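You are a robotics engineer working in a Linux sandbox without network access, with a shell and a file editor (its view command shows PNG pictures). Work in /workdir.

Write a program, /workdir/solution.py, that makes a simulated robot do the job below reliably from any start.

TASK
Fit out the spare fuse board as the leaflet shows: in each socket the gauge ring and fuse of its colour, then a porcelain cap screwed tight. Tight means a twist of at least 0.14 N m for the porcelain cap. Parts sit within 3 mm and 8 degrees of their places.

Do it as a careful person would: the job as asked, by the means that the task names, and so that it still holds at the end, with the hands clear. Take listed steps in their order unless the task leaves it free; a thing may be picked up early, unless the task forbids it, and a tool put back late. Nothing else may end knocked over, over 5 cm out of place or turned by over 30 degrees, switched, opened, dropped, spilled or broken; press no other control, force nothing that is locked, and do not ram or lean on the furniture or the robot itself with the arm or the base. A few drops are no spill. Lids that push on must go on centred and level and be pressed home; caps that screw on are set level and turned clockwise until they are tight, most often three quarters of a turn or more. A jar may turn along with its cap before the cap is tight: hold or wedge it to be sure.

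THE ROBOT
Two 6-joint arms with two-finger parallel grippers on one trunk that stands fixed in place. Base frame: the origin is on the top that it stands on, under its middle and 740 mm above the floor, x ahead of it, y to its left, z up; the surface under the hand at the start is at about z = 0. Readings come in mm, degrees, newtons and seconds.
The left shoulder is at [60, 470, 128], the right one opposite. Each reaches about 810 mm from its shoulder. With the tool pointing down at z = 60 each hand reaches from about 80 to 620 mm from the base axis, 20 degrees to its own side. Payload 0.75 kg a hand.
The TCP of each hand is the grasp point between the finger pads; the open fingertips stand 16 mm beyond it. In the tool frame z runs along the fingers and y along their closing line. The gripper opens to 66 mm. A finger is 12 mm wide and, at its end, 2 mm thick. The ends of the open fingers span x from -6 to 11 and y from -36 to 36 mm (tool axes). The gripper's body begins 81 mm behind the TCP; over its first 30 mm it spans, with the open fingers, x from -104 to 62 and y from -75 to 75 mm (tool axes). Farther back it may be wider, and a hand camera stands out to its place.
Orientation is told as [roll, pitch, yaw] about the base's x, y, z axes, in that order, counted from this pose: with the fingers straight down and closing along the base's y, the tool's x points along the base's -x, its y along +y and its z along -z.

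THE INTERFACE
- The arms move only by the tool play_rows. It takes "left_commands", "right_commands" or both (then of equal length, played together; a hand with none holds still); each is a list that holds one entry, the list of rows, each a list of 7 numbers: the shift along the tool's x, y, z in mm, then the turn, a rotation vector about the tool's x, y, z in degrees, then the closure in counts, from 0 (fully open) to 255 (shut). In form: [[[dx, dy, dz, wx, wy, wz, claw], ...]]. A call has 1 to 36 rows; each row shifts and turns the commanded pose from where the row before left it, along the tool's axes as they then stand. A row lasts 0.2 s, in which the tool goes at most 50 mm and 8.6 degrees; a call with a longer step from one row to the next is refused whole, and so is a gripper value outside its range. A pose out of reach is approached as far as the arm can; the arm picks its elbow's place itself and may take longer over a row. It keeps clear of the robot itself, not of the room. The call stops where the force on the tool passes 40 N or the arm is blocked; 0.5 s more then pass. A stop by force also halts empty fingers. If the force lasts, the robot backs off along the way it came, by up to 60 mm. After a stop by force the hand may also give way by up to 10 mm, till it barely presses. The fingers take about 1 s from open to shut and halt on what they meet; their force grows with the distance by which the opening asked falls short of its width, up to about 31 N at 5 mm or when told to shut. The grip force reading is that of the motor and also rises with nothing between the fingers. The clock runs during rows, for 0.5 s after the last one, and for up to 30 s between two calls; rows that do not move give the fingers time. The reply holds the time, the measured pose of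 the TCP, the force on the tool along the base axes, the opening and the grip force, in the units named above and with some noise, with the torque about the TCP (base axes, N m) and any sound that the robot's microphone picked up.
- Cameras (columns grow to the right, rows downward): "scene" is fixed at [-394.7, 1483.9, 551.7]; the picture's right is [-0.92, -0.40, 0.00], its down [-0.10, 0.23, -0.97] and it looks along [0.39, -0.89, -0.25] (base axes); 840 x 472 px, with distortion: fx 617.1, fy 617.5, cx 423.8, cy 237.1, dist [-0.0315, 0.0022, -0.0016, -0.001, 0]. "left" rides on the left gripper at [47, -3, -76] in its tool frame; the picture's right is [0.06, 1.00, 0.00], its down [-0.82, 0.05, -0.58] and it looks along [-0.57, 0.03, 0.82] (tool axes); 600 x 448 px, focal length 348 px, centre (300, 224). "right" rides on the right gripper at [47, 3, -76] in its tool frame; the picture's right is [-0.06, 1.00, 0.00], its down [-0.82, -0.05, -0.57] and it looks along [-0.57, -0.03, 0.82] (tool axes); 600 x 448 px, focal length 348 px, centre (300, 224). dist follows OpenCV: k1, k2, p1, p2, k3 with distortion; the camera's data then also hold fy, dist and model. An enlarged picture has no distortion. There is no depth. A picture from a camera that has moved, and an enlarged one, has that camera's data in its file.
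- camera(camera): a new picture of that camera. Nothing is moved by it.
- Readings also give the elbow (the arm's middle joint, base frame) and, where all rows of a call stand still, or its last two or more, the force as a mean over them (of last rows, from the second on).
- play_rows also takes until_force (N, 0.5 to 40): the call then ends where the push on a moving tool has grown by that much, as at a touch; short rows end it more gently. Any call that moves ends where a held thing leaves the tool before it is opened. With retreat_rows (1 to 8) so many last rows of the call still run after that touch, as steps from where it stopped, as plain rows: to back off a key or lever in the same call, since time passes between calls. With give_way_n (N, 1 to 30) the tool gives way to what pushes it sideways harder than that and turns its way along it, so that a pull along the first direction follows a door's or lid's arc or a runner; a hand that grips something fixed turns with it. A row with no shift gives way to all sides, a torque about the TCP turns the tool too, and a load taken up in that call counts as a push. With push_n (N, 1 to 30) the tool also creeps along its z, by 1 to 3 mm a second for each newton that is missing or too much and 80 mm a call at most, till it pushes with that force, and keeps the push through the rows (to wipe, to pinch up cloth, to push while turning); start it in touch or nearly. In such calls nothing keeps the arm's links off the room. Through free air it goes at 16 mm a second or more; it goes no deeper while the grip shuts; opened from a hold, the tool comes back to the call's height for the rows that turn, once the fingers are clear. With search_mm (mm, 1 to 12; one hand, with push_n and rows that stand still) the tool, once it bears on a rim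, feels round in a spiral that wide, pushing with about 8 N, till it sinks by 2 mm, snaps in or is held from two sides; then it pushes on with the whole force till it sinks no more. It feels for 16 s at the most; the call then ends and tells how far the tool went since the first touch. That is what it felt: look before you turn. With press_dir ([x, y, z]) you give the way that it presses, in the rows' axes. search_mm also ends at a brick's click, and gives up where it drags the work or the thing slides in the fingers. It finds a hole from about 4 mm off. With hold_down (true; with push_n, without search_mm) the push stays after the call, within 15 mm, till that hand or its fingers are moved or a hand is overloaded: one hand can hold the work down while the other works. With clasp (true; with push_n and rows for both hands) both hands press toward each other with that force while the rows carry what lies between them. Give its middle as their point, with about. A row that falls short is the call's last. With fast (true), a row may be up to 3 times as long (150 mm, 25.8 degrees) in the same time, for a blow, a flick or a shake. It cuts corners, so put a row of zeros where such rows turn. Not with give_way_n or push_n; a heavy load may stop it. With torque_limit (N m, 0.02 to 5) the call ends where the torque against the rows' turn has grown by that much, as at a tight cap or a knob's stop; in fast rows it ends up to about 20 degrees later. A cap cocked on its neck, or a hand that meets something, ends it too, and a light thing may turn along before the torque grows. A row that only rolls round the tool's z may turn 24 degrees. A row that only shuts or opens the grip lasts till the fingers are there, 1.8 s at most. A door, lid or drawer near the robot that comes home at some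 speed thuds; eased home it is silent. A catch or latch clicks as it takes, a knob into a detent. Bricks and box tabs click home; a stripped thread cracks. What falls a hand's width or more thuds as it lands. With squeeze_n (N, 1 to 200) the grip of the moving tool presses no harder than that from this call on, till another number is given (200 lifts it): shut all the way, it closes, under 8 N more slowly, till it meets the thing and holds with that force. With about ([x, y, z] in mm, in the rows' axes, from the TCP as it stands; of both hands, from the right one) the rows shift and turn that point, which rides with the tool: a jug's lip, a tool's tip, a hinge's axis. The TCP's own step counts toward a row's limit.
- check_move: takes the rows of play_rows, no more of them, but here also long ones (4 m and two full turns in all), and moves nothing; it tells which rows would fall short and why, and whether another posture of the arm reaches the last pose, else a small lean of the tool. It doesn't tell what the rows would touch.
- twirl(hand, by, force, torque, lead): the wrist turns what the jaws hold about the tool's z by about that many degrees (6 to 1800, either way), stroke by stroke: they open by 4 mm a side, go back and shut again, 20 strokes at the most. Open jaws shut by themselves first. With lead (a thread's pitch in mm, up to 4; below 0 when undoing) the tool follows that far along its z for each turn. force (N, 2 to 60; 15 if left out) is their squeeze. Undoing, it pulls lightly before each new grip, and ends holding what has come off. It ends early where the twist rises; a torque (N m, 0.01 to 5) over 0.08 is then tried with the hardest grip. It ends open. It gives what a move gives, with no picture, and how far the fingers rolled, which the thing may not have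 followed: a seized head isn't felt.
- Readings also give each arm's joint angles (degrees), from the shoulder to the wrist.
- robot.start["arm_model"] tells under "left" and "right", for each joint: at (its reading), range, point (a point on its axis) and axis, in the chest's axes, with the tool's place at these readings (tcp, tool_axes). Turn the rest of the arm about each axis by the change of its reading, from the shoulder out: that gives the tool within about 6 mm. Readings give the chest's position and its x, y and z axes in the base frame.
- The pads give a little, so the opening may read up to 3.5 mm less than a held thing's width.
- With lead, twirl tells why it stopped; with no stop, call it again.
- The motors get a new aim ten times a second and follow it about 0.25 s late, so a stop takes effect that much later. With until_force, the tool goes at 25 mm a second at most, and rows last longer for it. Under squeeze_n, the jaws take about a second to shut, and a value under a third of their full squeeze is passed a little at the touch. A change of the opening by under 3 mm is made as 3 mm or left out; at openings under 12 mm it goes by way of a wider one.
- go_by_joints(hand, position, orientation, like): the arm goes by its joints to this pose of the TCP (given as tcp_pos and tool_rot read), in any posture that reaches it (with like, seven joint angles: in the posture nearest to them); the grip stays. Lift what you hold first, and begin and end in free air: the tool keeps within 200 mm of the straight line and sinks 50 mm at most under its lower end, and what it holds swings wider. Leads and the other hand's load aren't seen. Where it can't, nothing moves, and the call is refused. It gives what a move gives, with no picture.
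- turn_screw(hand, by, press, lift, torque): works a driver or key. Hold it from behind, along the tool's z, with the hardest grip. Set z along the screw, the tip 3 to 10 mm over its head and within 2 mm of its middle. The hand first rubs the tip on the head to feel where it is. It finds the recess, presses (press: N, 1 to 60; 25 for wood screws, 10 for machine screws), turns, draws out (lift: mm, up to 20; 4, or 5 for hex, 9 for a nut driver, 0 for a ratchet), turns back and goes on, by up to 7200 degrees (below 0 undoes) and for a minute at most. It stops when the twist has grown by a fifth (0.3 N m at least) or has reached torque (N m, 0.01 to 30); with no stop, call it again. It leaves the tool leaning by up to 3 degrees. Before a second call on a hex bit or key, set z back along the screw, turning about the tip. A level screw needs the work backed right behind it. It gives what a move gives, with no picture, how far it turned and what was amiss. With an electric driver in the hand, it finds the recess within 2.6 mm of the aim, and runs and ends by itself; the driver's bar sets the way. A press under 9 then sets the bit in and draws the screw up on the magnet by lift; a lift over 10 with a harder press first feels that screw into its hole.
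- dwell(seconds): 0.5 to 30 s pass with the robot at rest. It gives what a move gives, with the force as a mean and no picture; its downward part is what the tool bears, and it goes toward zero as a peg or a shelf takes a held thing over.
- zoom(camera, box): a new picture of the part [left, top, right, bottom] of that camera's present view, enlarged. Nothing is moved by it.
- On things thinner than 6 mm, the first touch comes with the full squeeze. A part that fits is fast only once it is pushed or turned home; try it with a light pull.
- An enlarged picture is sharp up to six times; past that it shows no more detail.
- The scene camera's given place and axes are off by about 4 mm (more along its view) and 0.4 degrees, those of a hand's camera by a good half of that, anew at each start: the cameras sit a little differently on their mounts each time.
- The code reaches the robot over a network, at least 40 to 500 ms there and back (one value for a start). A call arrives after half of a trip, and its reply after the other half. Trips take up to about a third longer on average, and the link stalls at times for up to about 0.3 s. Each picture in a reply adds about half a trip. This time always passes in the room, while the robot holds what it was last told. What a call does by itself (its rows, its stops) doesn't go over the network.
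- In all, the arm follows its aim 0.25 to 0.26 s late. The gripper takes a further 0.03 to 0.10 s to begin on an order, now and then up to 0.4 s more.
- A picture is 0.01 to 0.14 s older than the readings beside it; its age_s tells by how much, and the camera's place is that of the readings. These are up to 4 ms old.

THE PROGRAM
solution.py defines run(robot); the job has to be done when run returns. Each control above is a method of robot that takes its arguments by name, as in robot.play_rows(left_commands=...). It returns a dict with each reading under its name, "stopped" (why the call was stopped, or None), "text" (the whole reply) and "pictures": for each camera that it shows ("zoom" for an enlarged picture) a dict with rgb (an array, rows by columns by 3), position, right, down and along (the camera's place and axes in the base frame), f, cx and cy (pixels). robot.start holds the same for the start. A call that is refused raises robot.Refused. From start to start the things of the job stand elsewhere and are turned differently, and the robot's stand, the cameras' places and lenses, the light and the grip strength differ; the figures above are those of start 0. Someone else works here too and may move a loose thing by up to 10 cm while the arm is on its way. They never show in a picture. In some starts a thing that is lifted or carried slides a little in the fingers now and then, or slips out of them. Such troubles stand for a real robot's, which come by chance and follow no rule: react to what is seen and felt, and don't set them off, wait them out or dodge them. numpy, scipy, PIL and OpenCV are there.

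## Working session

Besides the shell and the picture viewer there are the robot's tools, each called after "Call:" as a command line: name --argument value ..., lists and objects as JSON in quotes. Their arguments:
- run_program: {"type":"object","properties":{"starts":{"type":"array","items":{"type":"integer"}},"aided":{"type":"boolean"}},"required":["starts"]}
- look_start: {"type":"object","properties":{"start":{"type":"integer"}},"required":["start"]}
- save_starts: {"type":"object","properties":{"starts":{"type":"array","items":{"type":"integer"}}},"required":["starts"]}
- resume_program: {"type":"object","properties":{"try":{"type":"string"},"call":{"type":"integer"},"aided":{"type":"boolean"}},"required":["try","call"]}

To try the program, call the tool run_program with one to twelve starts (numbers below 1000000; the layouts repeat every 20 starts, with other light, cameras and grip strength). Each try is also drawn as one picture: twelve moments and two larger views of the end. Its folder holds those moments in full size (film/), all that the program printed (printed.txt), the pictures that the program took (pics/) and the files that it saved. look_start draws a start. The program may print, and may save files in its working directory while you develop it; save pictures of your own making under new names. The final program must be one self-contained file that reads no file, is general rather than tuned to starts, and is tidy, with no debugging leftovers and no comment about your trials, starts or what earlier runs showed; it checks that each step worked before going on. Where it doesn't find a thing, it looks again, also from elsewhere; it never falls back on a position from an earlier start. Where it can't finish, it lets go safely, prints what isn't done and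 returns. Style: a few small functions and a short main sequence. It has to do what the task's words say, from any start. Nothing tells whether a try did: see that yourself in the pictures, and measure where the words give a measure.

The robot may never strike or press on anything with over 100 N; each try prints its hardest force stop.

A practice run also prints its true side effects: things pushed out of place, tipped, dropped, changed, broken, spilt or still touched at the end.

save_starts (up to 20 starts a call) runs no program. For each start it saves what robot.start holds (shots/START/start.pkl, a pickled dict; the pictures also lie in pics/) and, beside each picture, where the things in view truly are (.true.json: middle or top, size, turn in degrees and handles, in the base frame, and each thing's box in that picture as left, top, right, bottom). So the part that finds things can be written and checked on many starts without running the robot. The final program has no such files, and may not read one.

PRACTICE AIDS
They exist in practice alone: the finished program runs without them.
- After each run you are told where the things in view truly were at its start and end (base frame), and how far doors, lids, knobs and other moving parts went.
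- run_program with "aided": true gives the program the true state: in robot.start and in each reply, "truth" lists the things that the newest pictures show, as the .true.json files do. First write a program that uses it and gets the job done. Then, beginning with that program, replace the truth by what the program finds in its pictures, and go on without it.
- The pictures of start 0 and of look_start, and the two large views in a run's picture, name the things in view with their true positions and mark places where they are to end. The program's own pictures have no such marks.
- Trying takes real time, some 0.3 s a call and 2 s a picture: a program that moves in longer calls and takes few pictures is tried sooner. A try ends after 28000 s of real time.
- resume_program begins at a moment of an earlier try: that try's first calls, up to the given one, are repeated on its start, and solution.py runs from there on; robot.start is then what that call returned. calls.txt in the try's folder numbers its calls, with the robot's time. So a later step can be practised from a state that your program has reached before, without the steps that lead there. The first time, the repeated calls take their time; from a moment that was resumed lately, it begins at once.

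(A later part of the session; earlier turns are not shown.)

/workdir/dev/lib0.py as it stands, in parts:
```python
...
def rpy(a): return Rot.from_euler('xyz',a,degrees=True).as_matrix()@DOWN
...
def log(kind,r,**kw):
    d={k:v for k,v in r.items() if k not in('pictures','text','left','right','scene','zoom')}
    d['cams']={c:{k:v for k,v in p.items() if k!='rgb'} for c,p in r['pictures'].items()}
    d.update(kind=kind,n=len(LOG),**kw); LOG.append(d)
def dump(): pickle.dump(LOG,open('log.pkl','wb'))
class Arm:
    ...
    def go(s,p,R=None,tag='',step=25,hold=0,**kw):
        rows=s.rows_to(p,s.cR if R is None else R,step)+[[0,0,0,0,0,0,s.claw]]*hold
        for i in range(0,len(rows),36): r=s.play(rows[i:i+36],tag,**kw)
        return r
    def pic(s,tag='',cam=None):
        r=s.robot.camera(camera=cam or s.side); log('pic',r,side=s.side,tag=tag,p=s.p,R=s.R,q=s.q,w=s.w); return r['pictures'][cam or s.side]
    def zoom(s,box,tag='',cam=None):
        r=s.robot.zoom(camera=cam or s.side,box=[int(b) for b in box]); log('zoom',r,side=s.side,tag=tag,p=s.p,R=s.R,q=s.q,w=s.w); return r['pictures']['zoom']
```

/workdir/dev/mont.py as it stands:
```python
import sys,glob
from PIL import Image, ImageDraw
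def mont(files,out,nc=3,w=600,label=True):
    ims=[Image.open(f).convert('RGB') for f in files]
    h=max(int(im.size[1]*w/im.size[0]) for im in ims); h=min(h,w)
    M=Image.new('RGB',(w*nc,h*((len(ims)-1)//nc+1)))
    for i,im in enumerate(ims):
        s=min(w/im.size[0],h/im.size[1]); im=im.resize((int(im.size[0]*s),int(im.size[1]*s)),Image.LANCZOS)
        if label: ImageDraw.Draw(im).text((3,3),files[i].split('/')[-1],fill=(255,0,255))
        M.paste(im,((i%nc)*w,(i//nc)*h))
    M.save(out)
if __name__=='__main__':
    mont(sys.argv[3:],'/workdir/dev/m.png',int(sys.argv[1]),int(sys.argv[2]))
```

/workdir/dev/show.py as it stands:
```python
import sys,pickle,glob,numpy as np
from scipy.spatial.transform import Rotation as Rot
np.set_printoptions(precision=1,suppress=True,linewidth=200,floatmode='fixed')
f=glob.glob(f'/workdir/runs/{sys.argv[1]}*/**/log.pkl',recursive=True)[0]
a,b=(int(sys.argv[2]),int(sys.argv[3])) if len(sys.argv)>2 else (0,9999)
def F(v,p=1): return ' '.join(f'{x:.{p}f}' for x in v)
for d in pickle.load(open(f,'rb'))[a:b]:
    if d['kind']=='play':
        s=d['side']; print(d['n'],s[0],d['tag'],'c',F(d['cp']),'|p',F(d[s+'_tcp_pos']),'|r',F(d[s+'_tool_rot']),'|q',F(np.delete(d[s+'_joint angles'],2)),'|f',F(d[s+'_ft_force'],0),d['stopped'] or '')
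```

```bash
cd /workdir; python3 dev/show.py 003
```

```text
1 r away c 300.0 -380.0 230.0 |p 301.5 -379.3 229.8 |r 0.2 0.2 -0.1 |q 20.4 -19.0 109.3 0.3 89.9 20.4 |f 9 3 5 
3 l zero c 324.6 137.4 221.6 |p 324.8 137.5 221.5 |r 0.8 0.5 -0.3 |q 51.5 13.6 73.4 0.0 94.0 51.2 |f -3 4 -3 
4 l zero c 324.6 137.4 221.6 |p 324.8 137.5 221.6 |r 0.7 0.5 -0.3 |q 51.5 13.6 73.3 0.0 94.0 51.2 |f -3 4 -3 
5 l go c 410.0 -0.0 130.0 |p 400.9 18.4 134.0 |r 0.9 0.6 -0.3 |q 53.0 57.0 15.2 0.0 108.9 52.6 |f 4 -4 -1 
7 l zero c 410.0 -0.0 130.0 |p 401.3 17.8 131.3 |r 0.8 0.6 -0.3 |q 53.0 57.0 15.6 0.0 108.4 52.6 |f 5 -7 -1 
8 l zero c 410.0 -0.0 130.0 |p 401.3 17.8 131.3 |r 0.8 0.6 -0.3 |q 53.0 57.0 15.7 0.0 108.4 52.6 |f 5 -7 -0 
9 l zero c 410.0 -0.0 130.0 |p 401.3 17.8 131.4 |r 0.8 0.6 -0.3 |q 53.0 57.0 15.7 0.0 108.4 52.6 |f 6 -7 -1 
10 l ax0 c 411.0 -0.0 130.0 |p 401.3 17.8 131.5 |r 0.8 0.5 -0.3 |q 53.0 56.9 15.7 0.0 108.4 52.6 |f 4 -7 -1 
11 l ax0 c 412.0 -0.0 130.0 |p 401.5 17.6 128.9 |r 1.0 0.7 -0.3 |q 53.0 56.9 16.3 0.0 108.0 52.6 |f 8 -9 0 
12 l ax0 c 413.0 -0.0 130.0 |p 401.5 17.6 130.0 |r 0.9 0.6 -0.3 |q 53.0 56.9 16.2 0.0 108.0 52.6 |f -2 2 -3 
13 l ax0 c 414.0 -0.0 130.0 |p 401.6 17.5 130.4 |r 0.8 0.5 -0.3 |q 53.0 56.9 16.1 0.0 108.0 52.6 |f -2 1 -4 
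15 l ax0 c 415.0 -0.0 130.0 |p 402.0 17.4 130.7 |r 0.8 0.5 -0.3 |q 53.0 56.8 16.1 0.0 108.0 52.6 |f -1 1 -4 
16 l ax0 c 416.0 -0.0 130.0 |p 402.8 17.8 141.1 |r -0.1 -0.2 -0.2 |q 52.9 56.5 14.7 0.0 108.7 52.6 |f -5 5 -0 
17 l ax0 c 417.0 -0.0 130.0 |p 403.7 18.2 141.4 |r -0.1 -0.2 -0.2 |q 52.8 56.6 14.5 -0.1 108.8 52.5 |f -4 5 1 
18 l ax0 c 418.0 -0.0 130.0 |p 403.7 18.2 141.4 |r -0.1 -0.2 -0.2 |q 52.8 56.6 14.5 -0.1 108.8 52.5 |f -2 4 0 
20 l ax0 c 417.0 -0.0 130.0 |p 403.7 18.2 141.3 |r -0.1 -0.2 -0.2 |q 52.8 56.6 14.4 -0.1 108.8 52.5 |f -2 3 1 
21 l ax0 c 416.0 -0.0 130.0 |p 402.7 20.0 126.2 |r 1.2 0.8 -0.2 |q 52.7 55.4 19.9 -0.1 106.2 52.5 |f 11 -16 1 
22 l ax0 c 415.0 -0.0 130.0 |p 402.7 20.0 126.5 |r 1.2 0.8 -0.2 |q 52.7 55.4 19.9 -0.1 106.2 52.5 |f 11 -14 0 
23 l ax0 c 414.0 -0.0 130.0 |p 402.4 19.6 126.9 |r 1.1 0.8 -0.2 |q 52.8 55.2 20.0 -0.1 106.1 52.5 |f 11 -14 -0 
25 l ax0 c 413.0 -0.0 130.0 |p 401.6 20.3 126.7 |r 1.2 0.8 -0.2 |q 52.8 54.5 21.5 -0.1 105.5 52.5 |f 13 -17 2 
26 l ax0 c 412.0 -0.0 130.0 |p 401.0 20.3 127.2 |r 1.2 0.8 -0.2 |q 52.9 54.0 22.4 -0.1 105.0 52.6 |f 9 -13 0 
27 l ax0 c 411.0 -0.0 130.0 |p 399.3 20.2 126.3 |r 1.2 0.8 -0.2 |q 53.0 53.1 24.3 -0.1 104.0 52.7 |f 15 -21 2 
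28 l ax0 c 410.0 -0.0 130.0 |p 398.8 20.5 126.2 |r 1.2 0.8 -0.2 |q 53.0 52.7 25.0 -0.1 103.7 52.7 |f 16 -21 3 
30 l ax0 c 409.0 -0.0 130.0 |p 397.5 19.6 126.5 |r 1.2 0.8 -0.3 |q 53.2 52.6 25.2 -0.1 103.6 52.9 |f 13 -18 2 
31 l ax0 c 408.0 -0.0 130.0 |p 397.1 20.1 126.4 |r 1.2 0.8 -0.2 |q 53.2 52.2 26.0 -0.1 103.2 52.9 |f 15 -21 3 
32 l ax0 c 407.0 -0.0 130.0 |p 395.4 20.4 126.7 |r 1.2 0.8 -0.2 |q 53.3 51.4 27.5 -0.1 102.6 53.0 |f 16 -21 4 
33 l ax0 c 406.0 -0.0 130.0 |p 393.8 20.4 127.3 |r 1.2 0.8 -0.2 |q 53.4 50.9 28.4 -0.1 102.2 53.1 |f 16 -22 3 
35 l ax0 c 405.0 -0.0 130.0 |p 392.6 20.2 126.8 |r 1.2 0.7 -0.2 |q 53.6 50.3 29.6 -0.1 101.5 53.2 |f 16 -22 4 
36 l ax0 c 404.0 -0.0 130.0 |p 392.3 20.6 127.2 |r 1.2 0.8 -0.2 |q 53.6 50.1 30.0 -0.1 101.4 53.3 |f 16 -21 3 
37 l ax0 c 403.0 -0.0 130.0 |p 390.8 19.7 127.3 |r 1.2 0.7 -0.2 |q 53.7 50.1 29.9 -0.1 101.4 53.4 |f 9 -12 0 
38 l ax0 c 402.0 -0.0 130.0 |p 389.4 19.9 127.2 |r 1.2 0.7 -0.2 |q 53.8 49.4 31.2 -0.1 100.7 53.5 |f 16 -22 4 
40 l ax0 c 403.0 -0.0 130.0 |p 389.4 19.8 127.5 |r 1.2 0.7 -0.2 |q 53.8 49.4 31.1 -0.1 100.8 53.5 |f 6 -8 -1 
41 l ax0 c 404.0 -0.0 130.0 |p 389.4 19.6 127.8 |r 1.1 0.7 -0.2 |q 53.8 49.5 30.9 -0.1 100.9 53.5 |f -2 2 -5 
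42 l ax0 c 405.0 -0.0 130.0 |p 390.4 18.5 133.0 |r 0.7 0.3 -0.2 |q 53.8 49.7 29.6 -0.1 101.5 53.5 |f -6 8 -4 
43 l ax0 c 406.0 -0.0 130.0 |p 390.2 18.6 133.7 |r 0.6 0.3 -0.3 |q 53.8 49.7 29.5 -0.1 101.6 53.5 |f -5 5 -4 
45 l ax0 c 407.0 -0.0 130.0 |p 392.7 19.0 137.8 |r 0.3 0.1 -0.2 |q 53.6 49.9 28.2 -0.1 102.2 53.3 |f -9 13 -6 
46 l ax0 c 408.0 -0.0 130.0 |p 393.4 18.6 141.3 |r 0.0 -0.1 -0.2 |q 53.6 50.1 27.1 -0.1 102.7 53.3 |f -12 16 -5 
47 l ax0 c 409.0 -0.0 130.0 |p 394.4 19.2 141.1 |r 0.0 -0.1 -0.2 |q 53.5 50.1 27.1 -0.1 102.7 53.2 |f -11 13 -4 
48 l ax0 c 410.0 -0.0 130.0 |p 396.1 19.2 141.8 |r 0.0 -0.2 -0.2 |q 53.3 50.8 25.6 -0.1 103.4 53.0 |f -5 6 -0 
50 l ax1 c 410.0 1.0 130.0 |p 396.0 19.6 140.0 |r 0.1 -0.1 -0.3 |q 53.3 50.7 26.3 -0.1 103.1 53.0 |f 5 -7 4 
51 l ax1 c 410.0 2.0 130.0 |p 396.0 20.6 138.0 |r 0.4 0.1 -0.2 |q 53.2 50.5 27.0 -0.1 102.8 52.9 |f 7 -10 4 
52 l ax1 c 410.0 3.0 130.0 |p 397.1 22.1 134.1 |r 0.7 0.3 -0.2 |q 53.1 50.4 28.0 -0.1 102.4 52.8 |f 9 -13 4 
53 l ax1 c 410.0 4.0 130.0 |p 396.7 23.1 130.2 |r 0.9 0.6 -0.2 |q 53.0 50.2 29.2 -0.1 101.8 52.7 |f 13 -18 4 
55 l ax1 c 410.0 5.0 130.0 |p 396.5 23.6 127.6 |r 1.1 0.7 -0.3 |q 53.0 50.0 29.9 -0.1 101.4 52.7 |f 16 -20 3 
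56 l ax1 c 410.0 6.0 130.0 |p 396.3 24.6 127.4 |r 1.2 0.7 -0.2 |q 53.0 49.7 30.7 -0.1 101.0 52.7 |f 17 -22 4 
57 l ax1 c 410.0 7.0 130.0 |p 396.0 25.5 127.1 |r 1.2 0.7 -0.2 |q 53.0 49.2 31.7 -0.1 100.5 52.7 |f 15 -22 3 
58 l ax1 c 410.0 8.0 130.0 |p 396.7 26.7 126.6 |r 1.2 0.7 -0.2 |q 52.8 48.9 32.4 -0.1 100.2 52.5 |f 16 -22 4 
60 l ax1 c 410.0 7.0 130.0 |p 396.7 26.8 126.8 |r 1.2 0.7 -0.2 |q 52.8 48.8 32.4 -0.1 100.2 52.5 |f 14 -18 3 
61 l ax1 c 410.0 6.0 130.0 |p 396.8 26.9 127.3 |r 1.2 0.7 -0.2 |q 52.8 48.8 32.3 -0.1 100.3 52.5 |f 2 -4 -2 
62 l ax1 c 410.0 5.0 130.0 |p 397.6 25.9 131.4 |r 0.8 0.4 -0.2 |q 52.8 49.0 31.2 -0.1 100.7 52.5 |f -5 6 -5 
63 l ax1 c 410.0 4.0 130.0 |p 398.3 24.6 137.1 |r 0.3 0.1 -0.2 |q 52.8 49.2 29.8 -0.1 101.4 52.5 |f -8 12 -5 
65 l ax1 c 410.0 3.0 130.0 |p 398.0 24.3 137.3 |r 0.3 0.1 -0.2 |q 52.9 49.2 29.7 -0.1 101.4 52.6 |f -8 12 -6 
66 l ax1 c 410.0 2.0 130.0 |p 398.1 23.0 141.0 |r 0.0 -0.2 -0.2 |q 53.0 49.5 28.4 -0.1 102.1 52.6 |f -12 17 -5 
67 l ax1 c 410.0 1.0 130.0 |p 398.2 21.7 140.7 |r 0.0 -0.1 -0.2 |q 53.0 50.3 26.9 -0.1 102.8 52.7 |f -11 15 -4 
68 l ax1 c 410.0 -0.0 130.0 |p 398.2 21.3 141.2 |r 0.0 -0.2 -0.2 |q 53.0 50.5 26.4 -0.1 103.0 52.7 |f -12 16 -5 
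70 l ax1 c 410.0 -1.0 130.0 |p 398.6 19.8 140.5 |r 0.0 -0.2 -0.2 |q 53.1 51.4 24.8 -0.1 103.7 52.8 |f -11 16 -5 
71 l ax1 c 410.0 -2.0 130.0 |p 397.7 18.7 140.4 |r 0.0 -0.2 -0.3 |q 53.2 51.7 24.3 -0.1 103.9 52.9 |f -12 15 -5 
72 l ax1 c 410.0 -3.0 130.0 |p 398.0 18.0 141.9 |r 0.0 -0.2 -0.2 |q 53.2 52.5 22.4 -0.1 105.0 52.9 |f -11 14 -4 
73 l ax1 c 410.0 -4.0 130.0 |p 397.7 16.7 141.6 |r 0.0 -0.2 -0.2 |q 53.4 53.2 21.1 -0.1 105.6 53.1 |f -10 13 -3 
75 l ax1 c 410.0 -5.0 130.0 |p 398.1 16.2 141.9 |r 0.0 -0.2 -0.2 |q 53.4 54.0 19.4 -0.1 106.4 53.1 |f -8 10 -2 
76 l ax1 c 410.0 -6.0 130.0 |p 397.9 15.0 141.1 |r 0.0 -0.2 -0.2 |q 53.5 55.1 17.4 -0.1 107.4 53.2 |f -7 10 -1 
77 l ax1 c 410.0 -7.0 130.0 |p 397.8 14.0 140.6 |r 0.0 -0.2 -0.2 |q 53.5 56.0 15.8 -0.1 108.1 53.2 |f -5 9 -1 
78 l ax1 c 410.0 -8.0 130.0 |p 396.7 13.5 138.9 |r 0.2 0.0 -0.2 |q 53.6 56.7 14.7 -0.1 108.7 53.3 |f -5 5 -0 
80 l ax1 c 410.0 -7.0 130.0 |p 396.8 13.3 140.9 |r 0.0 -0.2 -0.2 |q 53.6 56.9 13.8 -0.1 109.1 53.3 |f -3 4 1 
81 l ax1 c 410.0 -6.0 130.0 |p 396.9 13.2 132.9 |r 0.7 0.3 -0.2 |q 53.6 57.9 13.5 -0.1 109.4 53.3 |f 3 -4 -2 
82 l ax1 c 410.0 -5.0 130.0 |p 397.1 13.6 128.1 |r 1.0 0.6 -0.2 |q 53.6 57.0 16.2 -0.1 107.9 53.3 |f 8 -10 -1 
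83 l ax1 c 410.0 -4.0 130.0 |p 395.3 15.9 123.6 |r 1.6 1.0 -0.2 |q 53.6 55.2 20.8 -0.1 106.0 53.3 |f 8 -12 -2 
85 l ax1 c 410.0 -3.0 130.0 |p 395.4 16.0 124.2 |r 1.6 1.0 -0.2 |q 53.6 54.8 21.3 -0.1 105.7 53.3 |f 8 -11 -1 
86 l ax1 c 410.0 -2.0 130.0 |p 396.5 17.6 126.6 |r 1.2 0.7 -0.2 |q 53.4 53.6 23.3 -0.1 104.5 53.1 |f 13 -17 1 
87 l ax1 c 410.0 -1.0 130.0 |p 396.3 18.2 126.7 |r 1.2 0.7 -0.2 |q 53.4 52.9 24.6 -0.1 103.9 53.1 |f 16 -20 2 
88 l ax1 c 410.0 -0.0 130.0 |p 396.1 19.0 126.8 |r 1.2 0.7 -0.2 |q 53.3 52.3 25.7 -0.1 103.4 53.0 |f 15 -21 3 
90 l ax2 c 410.0 -0.0 131.0 |p 396.2 19.0 127.1 |r 1.2 0.7 -0.2 |q 53.3 52.4 25.6 -0.1 103.5 53.0 |f 6 -11 -2 
91 l ax2 c 410.0 -0.0 132.0 |p 396.4 19.3 128.9 |r 1.2 0.7 -0.2 |q 53.3 52.6 24.7 -0.1 104.0 53.0 |f 0 1 -5 
92 l ax2 c 410.0 -0.0 133.0 |p 396.4 19.3 130.2 |r 1.2 0.7 -0.2 |q 53.3 52.7 24.4 -0.1 104.3 53.0 |f -2 0 -5 
93 l ax2 c 410.0 -0.0 134.0 |p 396.4 19.3 130.6 |r 1.2 0.7 -0.2 |q 53.3 52.6 24.4 -0.1 104.3 53.0 |f 0 0 -4 
95 l ax2 c 410.0 -0.0 135.0 |p 397.1 18.4 138.9 |r 0.5 0.2 -0.2 |q 53.3 53.2 21.6 -0.1 105.8 53.0 |f 4 -3 -0 
96 l ax2 c 410.0 -0.0 136.0 |p 397.1 18.5 138.9 |r 0.5 0.2 -0.2 |q 53.3 53.2 21.6 -0.1 105.8 53.0 |f 3 -4 0 
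97 l ax2 c 410.0 -0.0 137.0 |p 397.0 18.6 139.1 |r 0.6 0.2 -0.2 |q 53.3 53.3 21.4 -0.1 105.9 53.0 |f 2 -3 -2 
98 l ax2 c 410.0 -0.0 138.0 |p 396.7 19.2 139.2 |r 0.7 0.4 -0.2 |q 53.3 53.5 21.0 -0.1 106.4 53.0 |f -3 3 -4 
100 l ax2 c 410.0 -0.0 137.0 |p 396.8 19.1 139.6 |r 0.7 0.3 -0.2 |q 53.3 53.6 20.8 -0.1 106.5 53.0 |f -4 5 -4 
101 l ax2 c 410.0 -0.0 136.0 |p 396.7 19.2 139.7 |r 0.7 0.3 -0.2 |q 53.3 53.4 21.0 -0.1 106.4 53.0 |f -1 2 -2 
102 l ax2 c 410.0 -0.0 135.0 |p 396.8 19.2 139.9 |r 0.7 0.3 -0.2 |q 53.3 53.2 21.5 -0.1 106.1 53.0 |f 4 -5 2 
103 l ax2 c 410.0 -0.0 134.0 |p 396.8 19.0 138.3 |r 0.6 0.3 -0.2 |q 53.3 52.8 22.5 -0.1 105.4 53.0 |f 8 -12 4 
105 l ax2 c 410.0 -0.0 133.0 |p 396.9 18.9 138.1 |r 0.6 0.3 -0.2 |q 53.3 52.8 22.6 -0.1 105.3 53.0 |f 8 -11 4 
106 l ax2 c 410.0 -0.0 132.0 |p 396.9 18.8 137.1 |r 0.6 0.3 -0.2 |q 53.3 52.7 23.0 -0.1 105.0 53.0 |f 8 -12 3 
107 l ax2 c 410.0 -0.0 131.0 |p 396.9 19.1 134.4 |r 0.7 0.3 -0.2 |q 53.3 52.4 24.2 -0.1 104.2 53.0 |f 10 -13 4 
108 l ax2 c 410.0 -0.0 130.0 |p 396.8 19.0 132.9 |r 0.8 0.4 -0.2 |q 53.3 52.2 24.7 -0.1 103.9 53.0 |f 11 -14 4 
110 l ax2 c 410.0 -0.0 129.0 |p 396.9 18.8 133.1 |r 0.7 0.4 -0.2 |q 53.3 52.4 24.3 -0.1 104.1 53.0 |f 1 -0 -1 
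111 l ax2 c 410.0 -0.0 128.0 |p 397.0 19.1 130.4 |r 0.8 0.4 -0.2 |q 53.3 52.0 25.6 -0.1 103.3 53.0 |f 12 -15 4 
112 l ax2 c 410.0 -0.0 127.0 |p 397.1 19.0 128.8 |r 0.9 0.5 -0.2 |q 53.3 51.9 26.1 -0.1 102.9 53.0 |f 12 -16 3 
113 l ax2 c 410.0 -0.0 126.0 |p 396.8 19.3 126.1 |r 1.0 0.5 -0.2 |q 53.3 51.7 27.0 -0.1 102.4 53.0 |f 12 -17 4 
115 l ax2 c 410.0 -0.0 125.0 |p 396.6 19.1 124.6 |r 1.0 0.6 -0.2 |q 53.3 51.6 27.6 -0.1 102.0 53.0 |f 13 -17 4 
116 l ax2 c 410.0 -0.0 124.0 |p 396.6 19.3 123.5 |r 1.0 0.6 -0.2 |q 53.3 51.6 27.7 -0.1 101.9 53.0 |f 6 -8 0 
117 l ax2 c 410.0 -0.0 123.0 |p 396.7 19.2 123.7 |r 1.0 0.6 -0.2 |q 53.3 51.6 27.8 -0.1 101.8 53.0 |f 7 -10 2 
118 l ax2 c 410.0 -0.0 122.0 |p 397.0 18.8 123.8 |r 0.8 0.4 -0.2 |q 53.3 51.5 27.9 -0.1 101.6 53.0 |f 11 -14 3 
120 l ax2 c 410.0 -0.0 123.0 |p 397.2 19.1 122.3 |r 0.9 0.5 -0.2 |q 53.3 51.4 28.4 -0.1 101.3 53.0 |f 11 -15 3 
121 l ax2 c 410.0 -0.0 124.0 |p 397.2 19.1 122.5 |r 0.9 0.5 -0.2 |q 53.3 51.4 28.4 -0.1 101.3 53.0 |f 11 -13 0 
122 l ax2 c 410.0 -0.0 125.0 |p 397.0 19.2 122.8 |r 1.0 0.5 -0.2 |q 53.3 51.4 28.2 -0.1 101.5 53.0 |f 3 -3 -3 
123 l ax2 c 410.0 -0.0 126.0 |p 396.8 19.3 123.1 |r 1.0 0.6 -0.2 |q 53.3 51.4 28.1 -0.1 101.6 53.0 |f 1 -2 -4 
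125 l ax2 c 410.0 -0.0 127.0 |p 396.5 19.7 123.4 |r 1.2 0.7 -0.2 |q 53.3 51.4 28.0 -0.1 101.9 53.0 |f 1 0 -6 
126 l ax2 c 410.0 -0.0 128.0 |p 396.7 19.6 126.6 |r 1.0 0.6 -0.2 |q 53.3 51.6 27.3 -0.1 102.3 53.0 |f -3 4 -7 
127 l ax2 c 410.0 -0.0 129.0 |p 396.4 20.0 126.9 |r 1.1 0.6 -0.2 |q 53.3 51.5 27.3 -0.1 102.5 53.0 |f 0 1 -5 
128 l ax2 c 410.0 -0.0 130.0 |p 396.5 19.5 131.2 |r 0.8 0.4 -0.2 |q 53.3 51.8 25.9 -0.1 103.3 53.0 |f -4 4 -4 
```

```bash
cd /workdir; ls runs/003_start0/pics/*.png | tr '\n' ' ' | sed 's#runs/003_start0/pics/##g'; python3 dev/mont.py 2 700 runs/003_start0/pics/002_right.png runs/003_start0/pics/006_left.png runs/003_start0/pics/049_left.png  runs/003_start0/film/11*
```

```text
000_left.png 000_right.png 000_scene.png 002_right.png 007_left.png 016_left.png 021_left.png 027_left.png 033_left.png 039_left.png 045_left.png 050_left.png 056_left.png 062_left.png 067_left.png 073_left.png 079_left.png 085_left.png 091_left.png 096_left.png 102_left.png 108_left.png 114_left.png 120_left.png 125_left.png 131_left.png 137_left.png 143_left.png 148_left.png Traceback (most recent call last):
  File "/workdir/dev/mont.py", line 13, in <module>
    mont(sys.argv[3:],'/workdir/dev/m.png',int(sys.argv[1]),int(sys.argv[2]))
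    ~~~~^^^^^^^^^^^^^^^^^^^^^^^^^^^^^^^^^^^^^^^^^^^^^^^^^^^^^^^^^^^^^^^^^^^^^
  File "/workdir/dev/mont.py", line 4, in mont
    ims=[Image.open(f).convert('RGB') for f in files]
         ~~~~~~~~~~^^^
    fp = builtins.open(filename, "rb")
FileNotFoundError: [Errno 2] No such file or directory: 'runs/003_start0/pics/006_left.png'
```

View /workdir/dev/m.png

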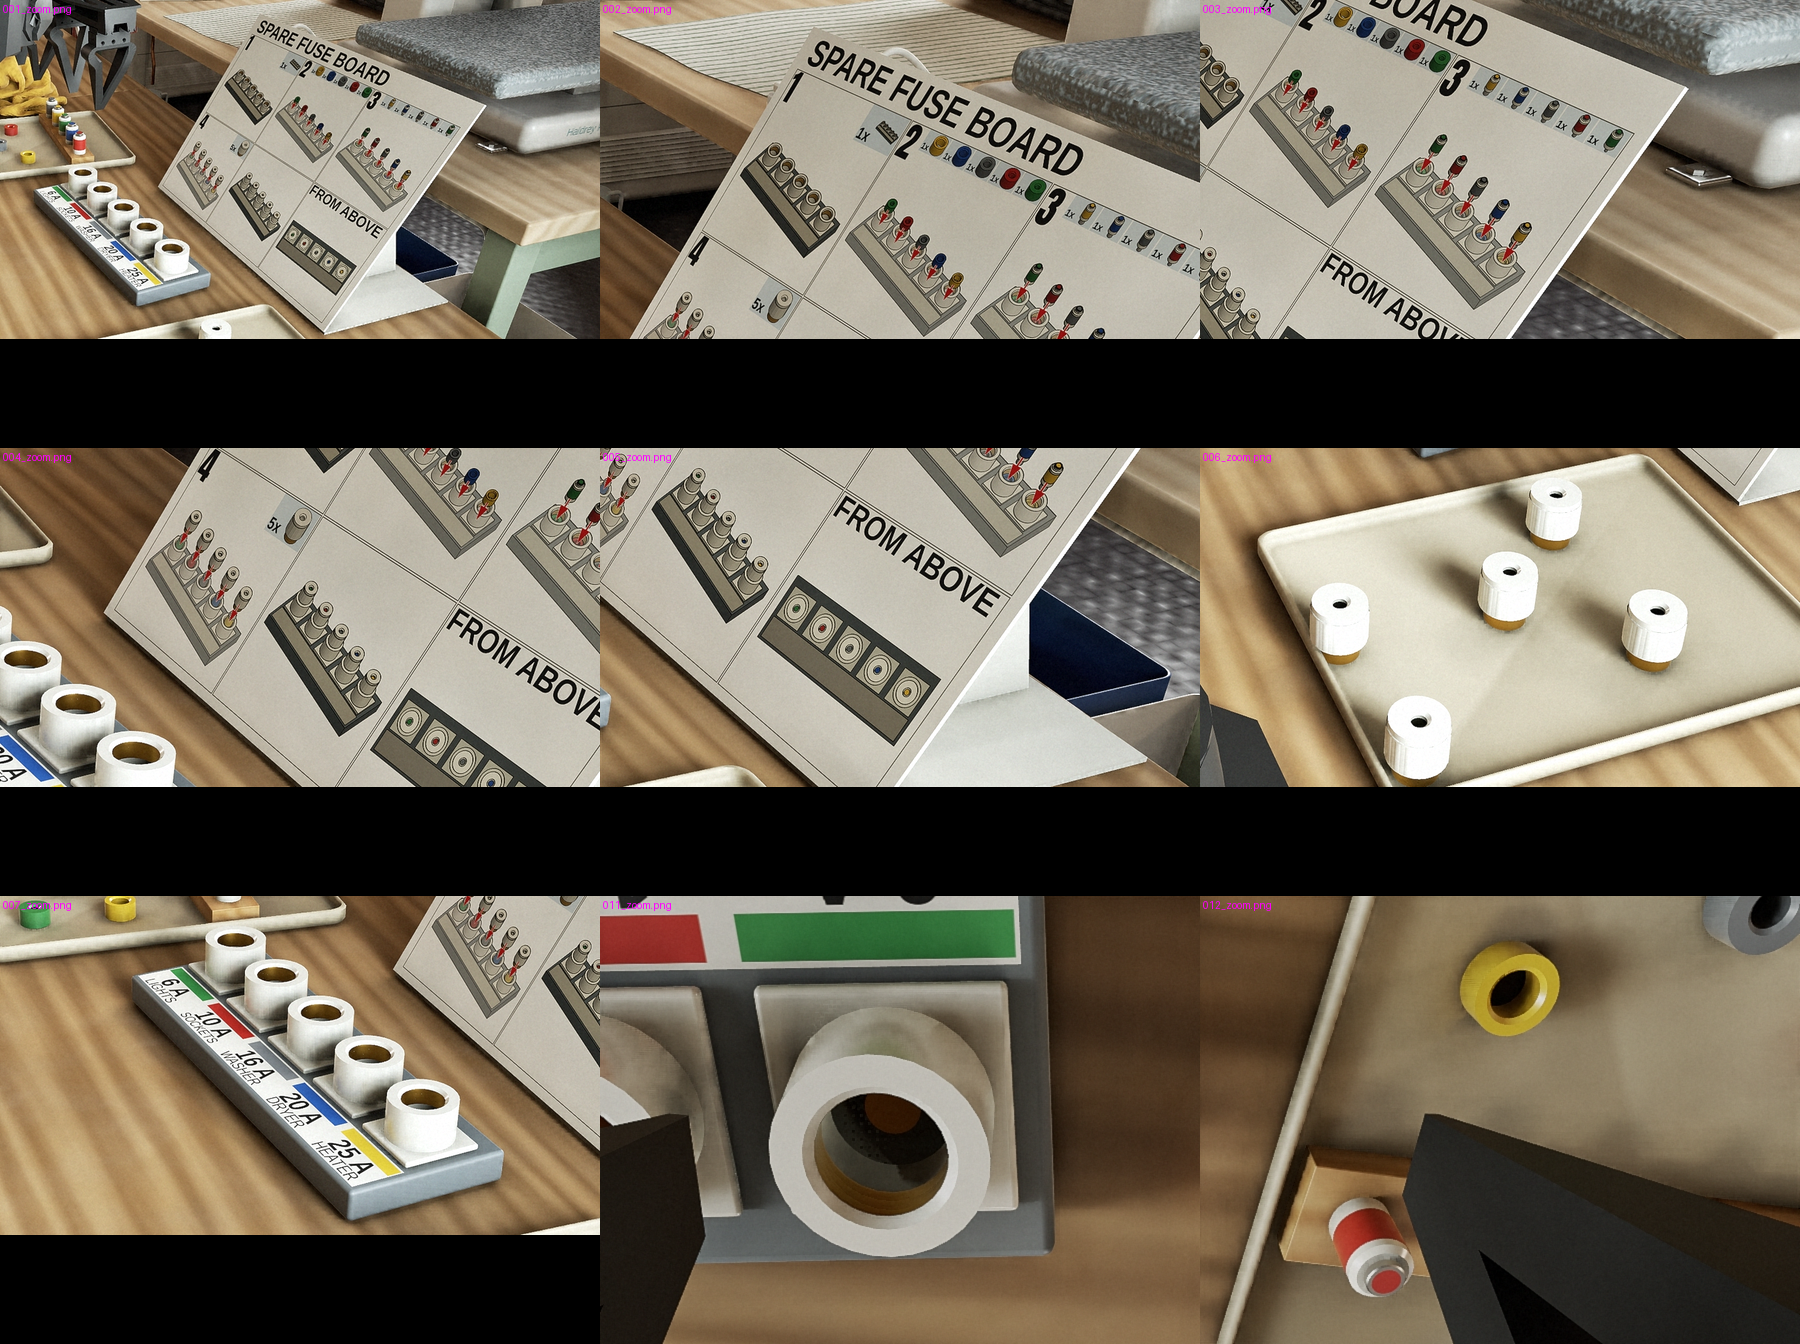

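```bash
cd /workdir; head -16 runs/003_start0/calls.txt | tr '\n' ';'; python3 dev/mont.py 2 600 runs/003_start0/pics/002_right.png runs/003_start0/pics/007_left.png runs/003_start0/pics/050_left.png  runs/003_start0/film/11*
```

```text
1 2.7 s play_rows;2 2.9 s camera;3 3.9 s play_rows;4 4.8 s play_rows;5 7.2 s play_rows;6 7.4 s camera;7 8.4 s play_rows;8 9.3 s play_rows;9 10.2 s play_rows;10 11.2 s play_rows;11 12.1 s play_rows;12 13.0 s play_rows;13 13.9 s play_rows;14 14.1 s camera;15 15.1 s play_rows;16 16.1 s play_rows;
```

View /workdir/dev/m.png

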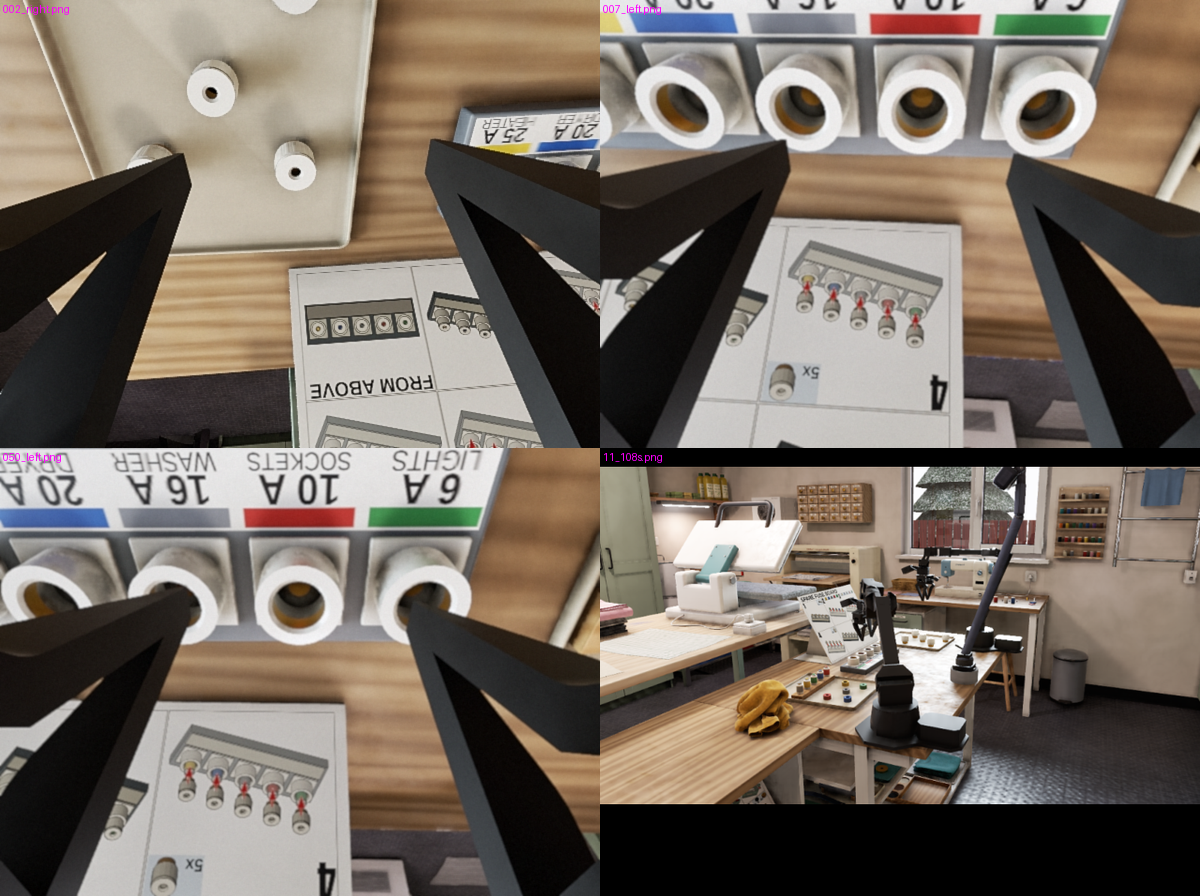

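```bash
cd /workdir; cat >> dev/lib0.py <<'E'
class Kin:
    def __init__(s,start,side):
        m=start['arm_model'][side]; k=[0,1,3,4,5,6]; c=np.array(start['chest position'])
        s.at=np.array(m['at'])[k]; s.pt=np.array(m['point'])[k]+c; s.ax=np.array(m['axis'])[k]; s.ax/=np.linalg.norm(s.ax,axis=1)[:,None]
        s.p0=np.array(m['tcp'])+c; s.R0=Rot.from_matrix(np.array(m['tool_axes']).T).as_matrix()
    def fk(s,q):
        R=np.eye(3); t=np.zeros(3)
        Es=Rot.from_rotvec(s.ax*(np.array(q)-s.at)[:,None],degrees=True).as_matrix()
        for E,p in zip(Es,s.pt):
            t=t+R@(p-E@p); R=R@E
        return R@s.p0+t,R@s.R0
    def jac(s,q):
        p,R=s.fk(q); J=np.zeros((6,6))
        for i in range(6):
            p2,R2=s.fk(q+np.eye(6)[i]*.01); J[:3,i]=(p2-p)/.01; J[3:,i]=Rot.from_matrix(R2@R.T).as_rotvec(degrees=True)/.01
        return J
    def ik(s,p,R,q):
        q=np.array(q,float)
        for i in range(30):
            p1,R1=s.fk(q); e=np.r_[p-p1,Rot.from_matrix(R@R1.T).as_rotvec(degrees=True)]
            if np.abs(e).max()<1e-3: break
            d=np.linalg.solve(s.jac(q),e); q+=d*min(1,15/np.abs(d).max())
        return q
def Q(q): return np.delete(q,2)
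E
cat > dev/t2.py <<'E'
def run(robot):
    log('start',robot.start)
    try:
        L=Arm(robot,'left'); Rr=Arm(robot,'right'); K=Kin(robot.start,'left')
        Rr.go([300,-380,230],rpy([0,0,0]),'away')
        L.go([365,70,130],rpy([0,0,0]),'go'); L.pic()
        q0=K.ik(L.cp,L.cR,Q(L.q))
        for j,st in enumerate([.4,.4,.8,1,1,1]):
            for k in [1,2,3,4,3,2,1,0,-1,-2,-3,-4,-3,-2,-1,0]:
                q=q0.copy(); q[j]+=k*st
                L.go(*K.fk(q),tag=f'j{j}'); L.pic()
        for p,a in [([350,100,200],[0,0,-20]),([350,100,200],[0,0,-50]),([380,60,100],[0,0,-50]),([380,60,100],[0,0,0]),([380,0,120],[-15,-10,0]),([380,-20,150],[-25,-5,-20]),([360,40,90],[0,-20,0]),([340,40,150],[0,15,0]),([330,80,180],[0,0,20])]:
            L.go(p,rpy(a),'view'); L.pic(); L.zoom([150,0,450,224])
        L.go([330,80,180],rpy([0,0,0]),'view')
        for c in (60,120,150,180,255,0):
            L.claw=c; L.go(L.cp,tag='claw'); L.pic('claw'); L.zoom([150,90,450,314],'claw'); print(c,L.w)
    finally: dump()
E
cat dev/lib0.py dev/t2.py > solution.py
```

```text
(no output)
```

Call:
run_program --starts '[2]' --aided true

```text
start 2: the program ran to its end; ended at 124 s after 241 calls; force stops 0; side effects: none; picture: runs/004_start2/film.png
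truly, at the start (base frame, mm): spare fuse board middle [392.0, 60.0, 27.0], turned -89.0 degrees; gauge ring middle [285.0, 298.0, 12.0], turned -90.0 degrees; fuse cartridge middle [440.0, 358.0, 32.0], turned -90.0 degrees; gauge ring middle [355.0, 423.0, 12.0], turned -90.0 degrees; fuse cartridge middle [440.0, 270.0, 32.0], turned -90.0 degrees; gauge ring middle [320.0, 358.0, 12.0], turned -90.0 degrees; fuse cartridge middle [440.0, 446.0, 32.0], turned -90.0 degrees; gauge ring middle [285.0, 418.0, 12.0], turned -90.0 degrees; fuse cartridge middle [440.0, 314.0, 32.0], turned -90.0 degrees; gauge ring middle [355.0, 293.0, 12.0], turned -90.0 degrees; fuse cartridge middle [440.0, 402.0, 32.0], turned -90.0 degrees; porcelain cap middle [277.0, -298.0, 24.0], turned 126.0 degrees; porcelain cap middle [180.0, -244.0, 19.0], turned -93.0 degrees; porcelain cap middle [360.0, -282.0, 24.0], turned -90.0 degrees; porcelain cap middle [425.0, -222.0, 24.0], turned -90.0 degrees; porcelain cap middle [425.0, -342.0, 24.0], turned -90.0 degrees
truly, at the end (base frame, mm): spare fuse board middle [392.0, 60.0, 27.0], turned -89.0 degrees; gauge ring middle [285.0, 298.0, 12.0], turned -90.0 degrees; fuse cartridge middle [440.0, 358.0, 32.0], turned -90.0 degrees; gauge ring middle [355.0, 423.0, 12.0], turned -90.0 degrees; fuse cartridge middle [440.0, 270.0, 32.0], turned -90.0 degrees; gauge ring middle [320.0, 358.0, 12.0], turned -90.0 degrees; fuse cartridge middle [440.0, 446.0, 32.0], turned -90.0 degrees; gauge ring middle [285.0, 418.0, 12.0], turned -90.0 degrees; fuse cartridge middle [440.0, 314.0, 32.0], turned -90.0 degrees; gauge ring middle [355.0, 293.0, 12.0], turned -90.0 degrees; fuse cartridge middle [440.0, 402.0, 32.0], turned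 -90.0 degrees; porcelain cap middle [277.0, -298.0, 24.0], turned 126.0 degrees; porcelain cap middle [360.0, -282.0, 24.0], turned -90.0 degrees; porcelain cap middle [425.0, -222.0, 24.0], turned -90.0 degrees; porcelain cap middle [425.0, -342.0, 24.0], turned -90.0 degrees; porcelain cap tray middle [385.0, -282.0, 7.0], turned -90.0 degrees
60 49.9
120 35.1
150 27.0
180 19.0
255 0.0
0 66.0
```

```bash
cd /workdir; cat > dev/data.py <<'E'
import pickle,glob,json,numpy as np,sys
from PIL import Image
sys.path.insert(0,'/workdir/dev')
np.set_printoptions(precision=2,suppress=True,linewidth=200)
def F(v,p=1): return ' '.join(f'{x:.{p}f}' for x in np.ravel(v))
def load(run):
    d=glob.glob(f'/workdir/runs/{run}*')[0]
    L=pickle.load(open(glob.glob(d+'/**/log.pkl',recursive=True)[0],'rb'))
    fs=sorted([f for f in glob.glob(d+'/pics/*.png') if not f.split('/')[-1].startswith('000_')],key=lambda f:int(f.split('/')[-1].split('_')[0]))
    P=[x for x in L if x['kind'] in('pic','zoom')]
    if len(P)!=len(fs): print('count',len(P),len(fs))
    for x,f in zip(P,fs): x['file']=f
    return L
def pic(f):
    if isinstance(f,dict): f=f['file']
    c={k:(np.array(v) if isinstance(v,list) else v) for k,v in json.load(open(f[:-4]+'.json')).items()}
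    c['rgb']=np.array(Image.open(f).convert('RGB')); return c
E
cat > dev/a1.py <<'E'
from data import *
from lib0 import *
L=load('004'); K=Kin(L[0],'left')
e=[]
for d in L:
    if d['kind']=='play' and d['side']=='left':
        q=Q(d['left_joint angles']); p,R=K.fk(q); e.append(np.r_[p-d['left_tcp_pos'],Rot.from_matrix(R@rpy(d['left_tool_rot']).T).as_rotvec(degrees=True)])
print(np.abs(e).max(0))
for j in range(6):
    D=[d for d in L if d.get('tag')==f'j{j}']
    qc=np.array([K.ik(d['cp'],d['cR'],Q(d['left_joint angles'])) for d in D]); q=np.array([Q(d['left_joint angles']) for d in D])
    print(j,'cmd ',F(qc[:,j]-qc[7,j])); print('  read',F(q[:,j]-qc[7,j])); print('  all err first/last',F((q-qc)[0]),'|',F((q-qc)[-1]))
for d in L:
    if d.get('tag')=='view':
        q=Q(d['left_joint angles']); print(F(d['cp']),'|',F(d['left_tcp_pos']),'|',F(q),'|',F(q-K.ik(d['cp'],d['cR'],q)))
print([d['file'].split('/')[-1] for d in L if 'file' in d][-31:])
E
cd dev; python3 a1.py
```

```text
[0.55 0.66 0.75 0.15 0.15 0.15]
0 cmd  0.4 0.8 1.2 1.6 1.2 0.8 0.4 0.0 -0.4 -0.8 -1.2 -1.6 -1.2 -0.8 -0.4 0.0
  read 0.1 0.5 1.0 1.4 1.4 1.0 0.6 0.1 -0.3 -0.7 -1.0 -1.5 -1.4 -0.8 -0.4 -0.2
  all err first/last -0.3 0.1 -0.5 -0.0 0.9 -0.0 | -0.2 0.2 -0.3 -0.0 0.2 -0.0
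1 cmd  0.4 0.8 1.2 1.6 1.2 0.8 0.4 0.0 -0.4 -0.8 -1.2 -1.6 -1.2 -0.8 -0.4 0.0
  read 0.3 0.6 1.0 1.0 1.3 1.3 1.3 1.3 1.3 0.8 0.3 0.3 0.2 0.2 0.2 0.2
  all err first/last -0.1 -0.1 -0.4 -0.1 0.3 0.1 | -0.1 0.2 -0.3 -0.1 0.1 0.1
2 cmd  0.8 1.6 2.4 3.2 2.4 1.6 0.8 0.0 -0.8 -1.6 -2.4 -3.2 -2.4 -1.6 -0.8 0.0
  read 0.3 0.9 1.9 2.4 2.3 1.9 0.6 -0.6 -0.6 -2.2 -3.1 -3.5 -3.2 -2.8 -1.4 -0.5
  all err first/last -0.1 0.2 -0.5 -0.0 0.1 0.1 | -0.1 0.5 -0.5 -0.1 0.1 0.1
3 cmd  1.0 2.0 3.0 4.0 3.0 2.0 1.0 0.0 -1.0 -2.0 -3.0 -4.0 -3.0 -2.0 -1.0 0.0
  read 0.8 1.8 2.7 3.6 3.2 2.1 0.9 -0.0 -0.8 -1.9 -3.0 -3.9 -3.4 -2.4 -1.2 -0.3
  all err first/last -0.1 0.5 -0.4 -0.2 0.1 0.1 | 0.0 0.5 -0.6 -0.3 0.4 0.2
4 cmd  1.0 2.0 3.0 4.0 3.0 2.0 1.0 0.0 -1.0 -2.0 -3.0 -4.0 -3.0 -2.0 -1.0 -0.0
  read 0.8 1.7 2.5 3.9 3.3 2.8 1.6 0.2 -0.6 -1.5 -2.1 -3.4 -3.0 -2.2 -1.1 -0.1
  all err first/last 0.0 0.5 -0.6 -0.1 -0.2 0.1 | 0.0 0.6 -0.5 -0.0 -0.1 0.1
5 cmd  1.0 2.0 3.0 4.0 3.0 2.0 1.0 0.0 -1.0 -2.0 -3.0 -4.0 -3.0 -2.0 -1.0 0.0
  read 0.9 1.8 2.6 3.6 3.4 2.3 1.4 0.4 -0.8 -1.7 -2.8 -3.8 -3.1 -2.3 -1.3 -0.3
  all err first/last 0.0 0.6 -0.4 -0.0 -0.1 -0.1 | 0.0 0.6 -0.5 -0.0 0.2 -0.3
350.0 100.0 200.0 | 350.7 98.1 186.2 | 52.0 24.2 64.1 -0.1 93.2 32.4 | 0.1 1.5 0.3 -0.1 -0.3 0.5
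350.0 100.0 200.0 | 350.7 98.6 188.7 | 52.0 23.9 64.1 -0.2 93.2 2.1 | 0.1 1.2 0.3 -0.2 -0.3 0.2
380.0 60.0 100.0 | 379.0 61.6 99.5 | 52.1 35.4 62.0 -0.2 83.0 2.1 | 0.1 -0.1 0.2 -0.2 0.2 0.1
380.0 60.0 100.0 | 380.8 59.6 99.7 | 52.1 35.8 61.3 -0.2 83.1 51.8 | 0.1 0.3 -0.5 -0.2 0.4 -0.2
380.0 0.0 120.0 | 381.4 -0.1 105.4 | 55.5 33.9 65.0 0.5 64.7 53.9 | -0.1 1.8 -0.7 -0.0 0.4 -0.2
380.0 -20.0 150.0 | 380.6 -19.3 147.9 | 50.6 36.2 54.9 19.3 72.5 26.5 | 0.1 -0.0 0.3 -0.6 -0.3 0.3
360.0 40.0 90.0 | 360.0 36.6 78.8 | 61.8 31.2 75.6 -19.1 65.5 68.3 | 0.1 1.6 -0.6 0.1 -0.2 -0.0
340.0 40.0 150.0 | 340.6 39.9 149.0 | 52.5 41.8 42.4 11.9 104.6 54.7 | 0.2 -0.1 0.4 -0.4 -0.4 0.1
330.0 80.0 180.0 | 331.6 78.0 169.6 | 55.2 25.2 65.8 0.2 90.4 75.1 | -0.1 1.7 -0.6 0.1 0.3 -0.1
330.0 80.0 180.0 | 331.9 78.3 169.7 | 55.3 25.1 65.9 -0.2 90.3 55.7 | 0.0 1.5 -0.5 -0.2 0.2 0.5
['212_left.png', '214_left.png', '215_zoom.png', '217_left.png', '218_zoom.png', '221_left.png', '222_zoom.png', '224_left.png', '225_zoom.png', '227_left.png', '228_zoom.png', '231_left.png', '232_zoom.png', '234_left.png', '235_zoom.png', '237_left.png', '238_zoom.png', '241_left.png', '242_zoom.png', '245_left.png', '246_zoom.png', '248_left.png', '249_zoom.png', '251_left.png', '252_zoom.png', '255_left.png', '256_zoom.png', '258_left.png', '259_zoom.png', '261_left.png', '262_zoom.png']
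```

```bash
cd /workdir; P=runs/004_start2/pics; python3 dev/mont.py 3 600 $P/214_left.png $P/221_left.png $P/224_left.png $P/241_left.png $P/251_left.png $P/258_left.png
```

```text
(no output)
```

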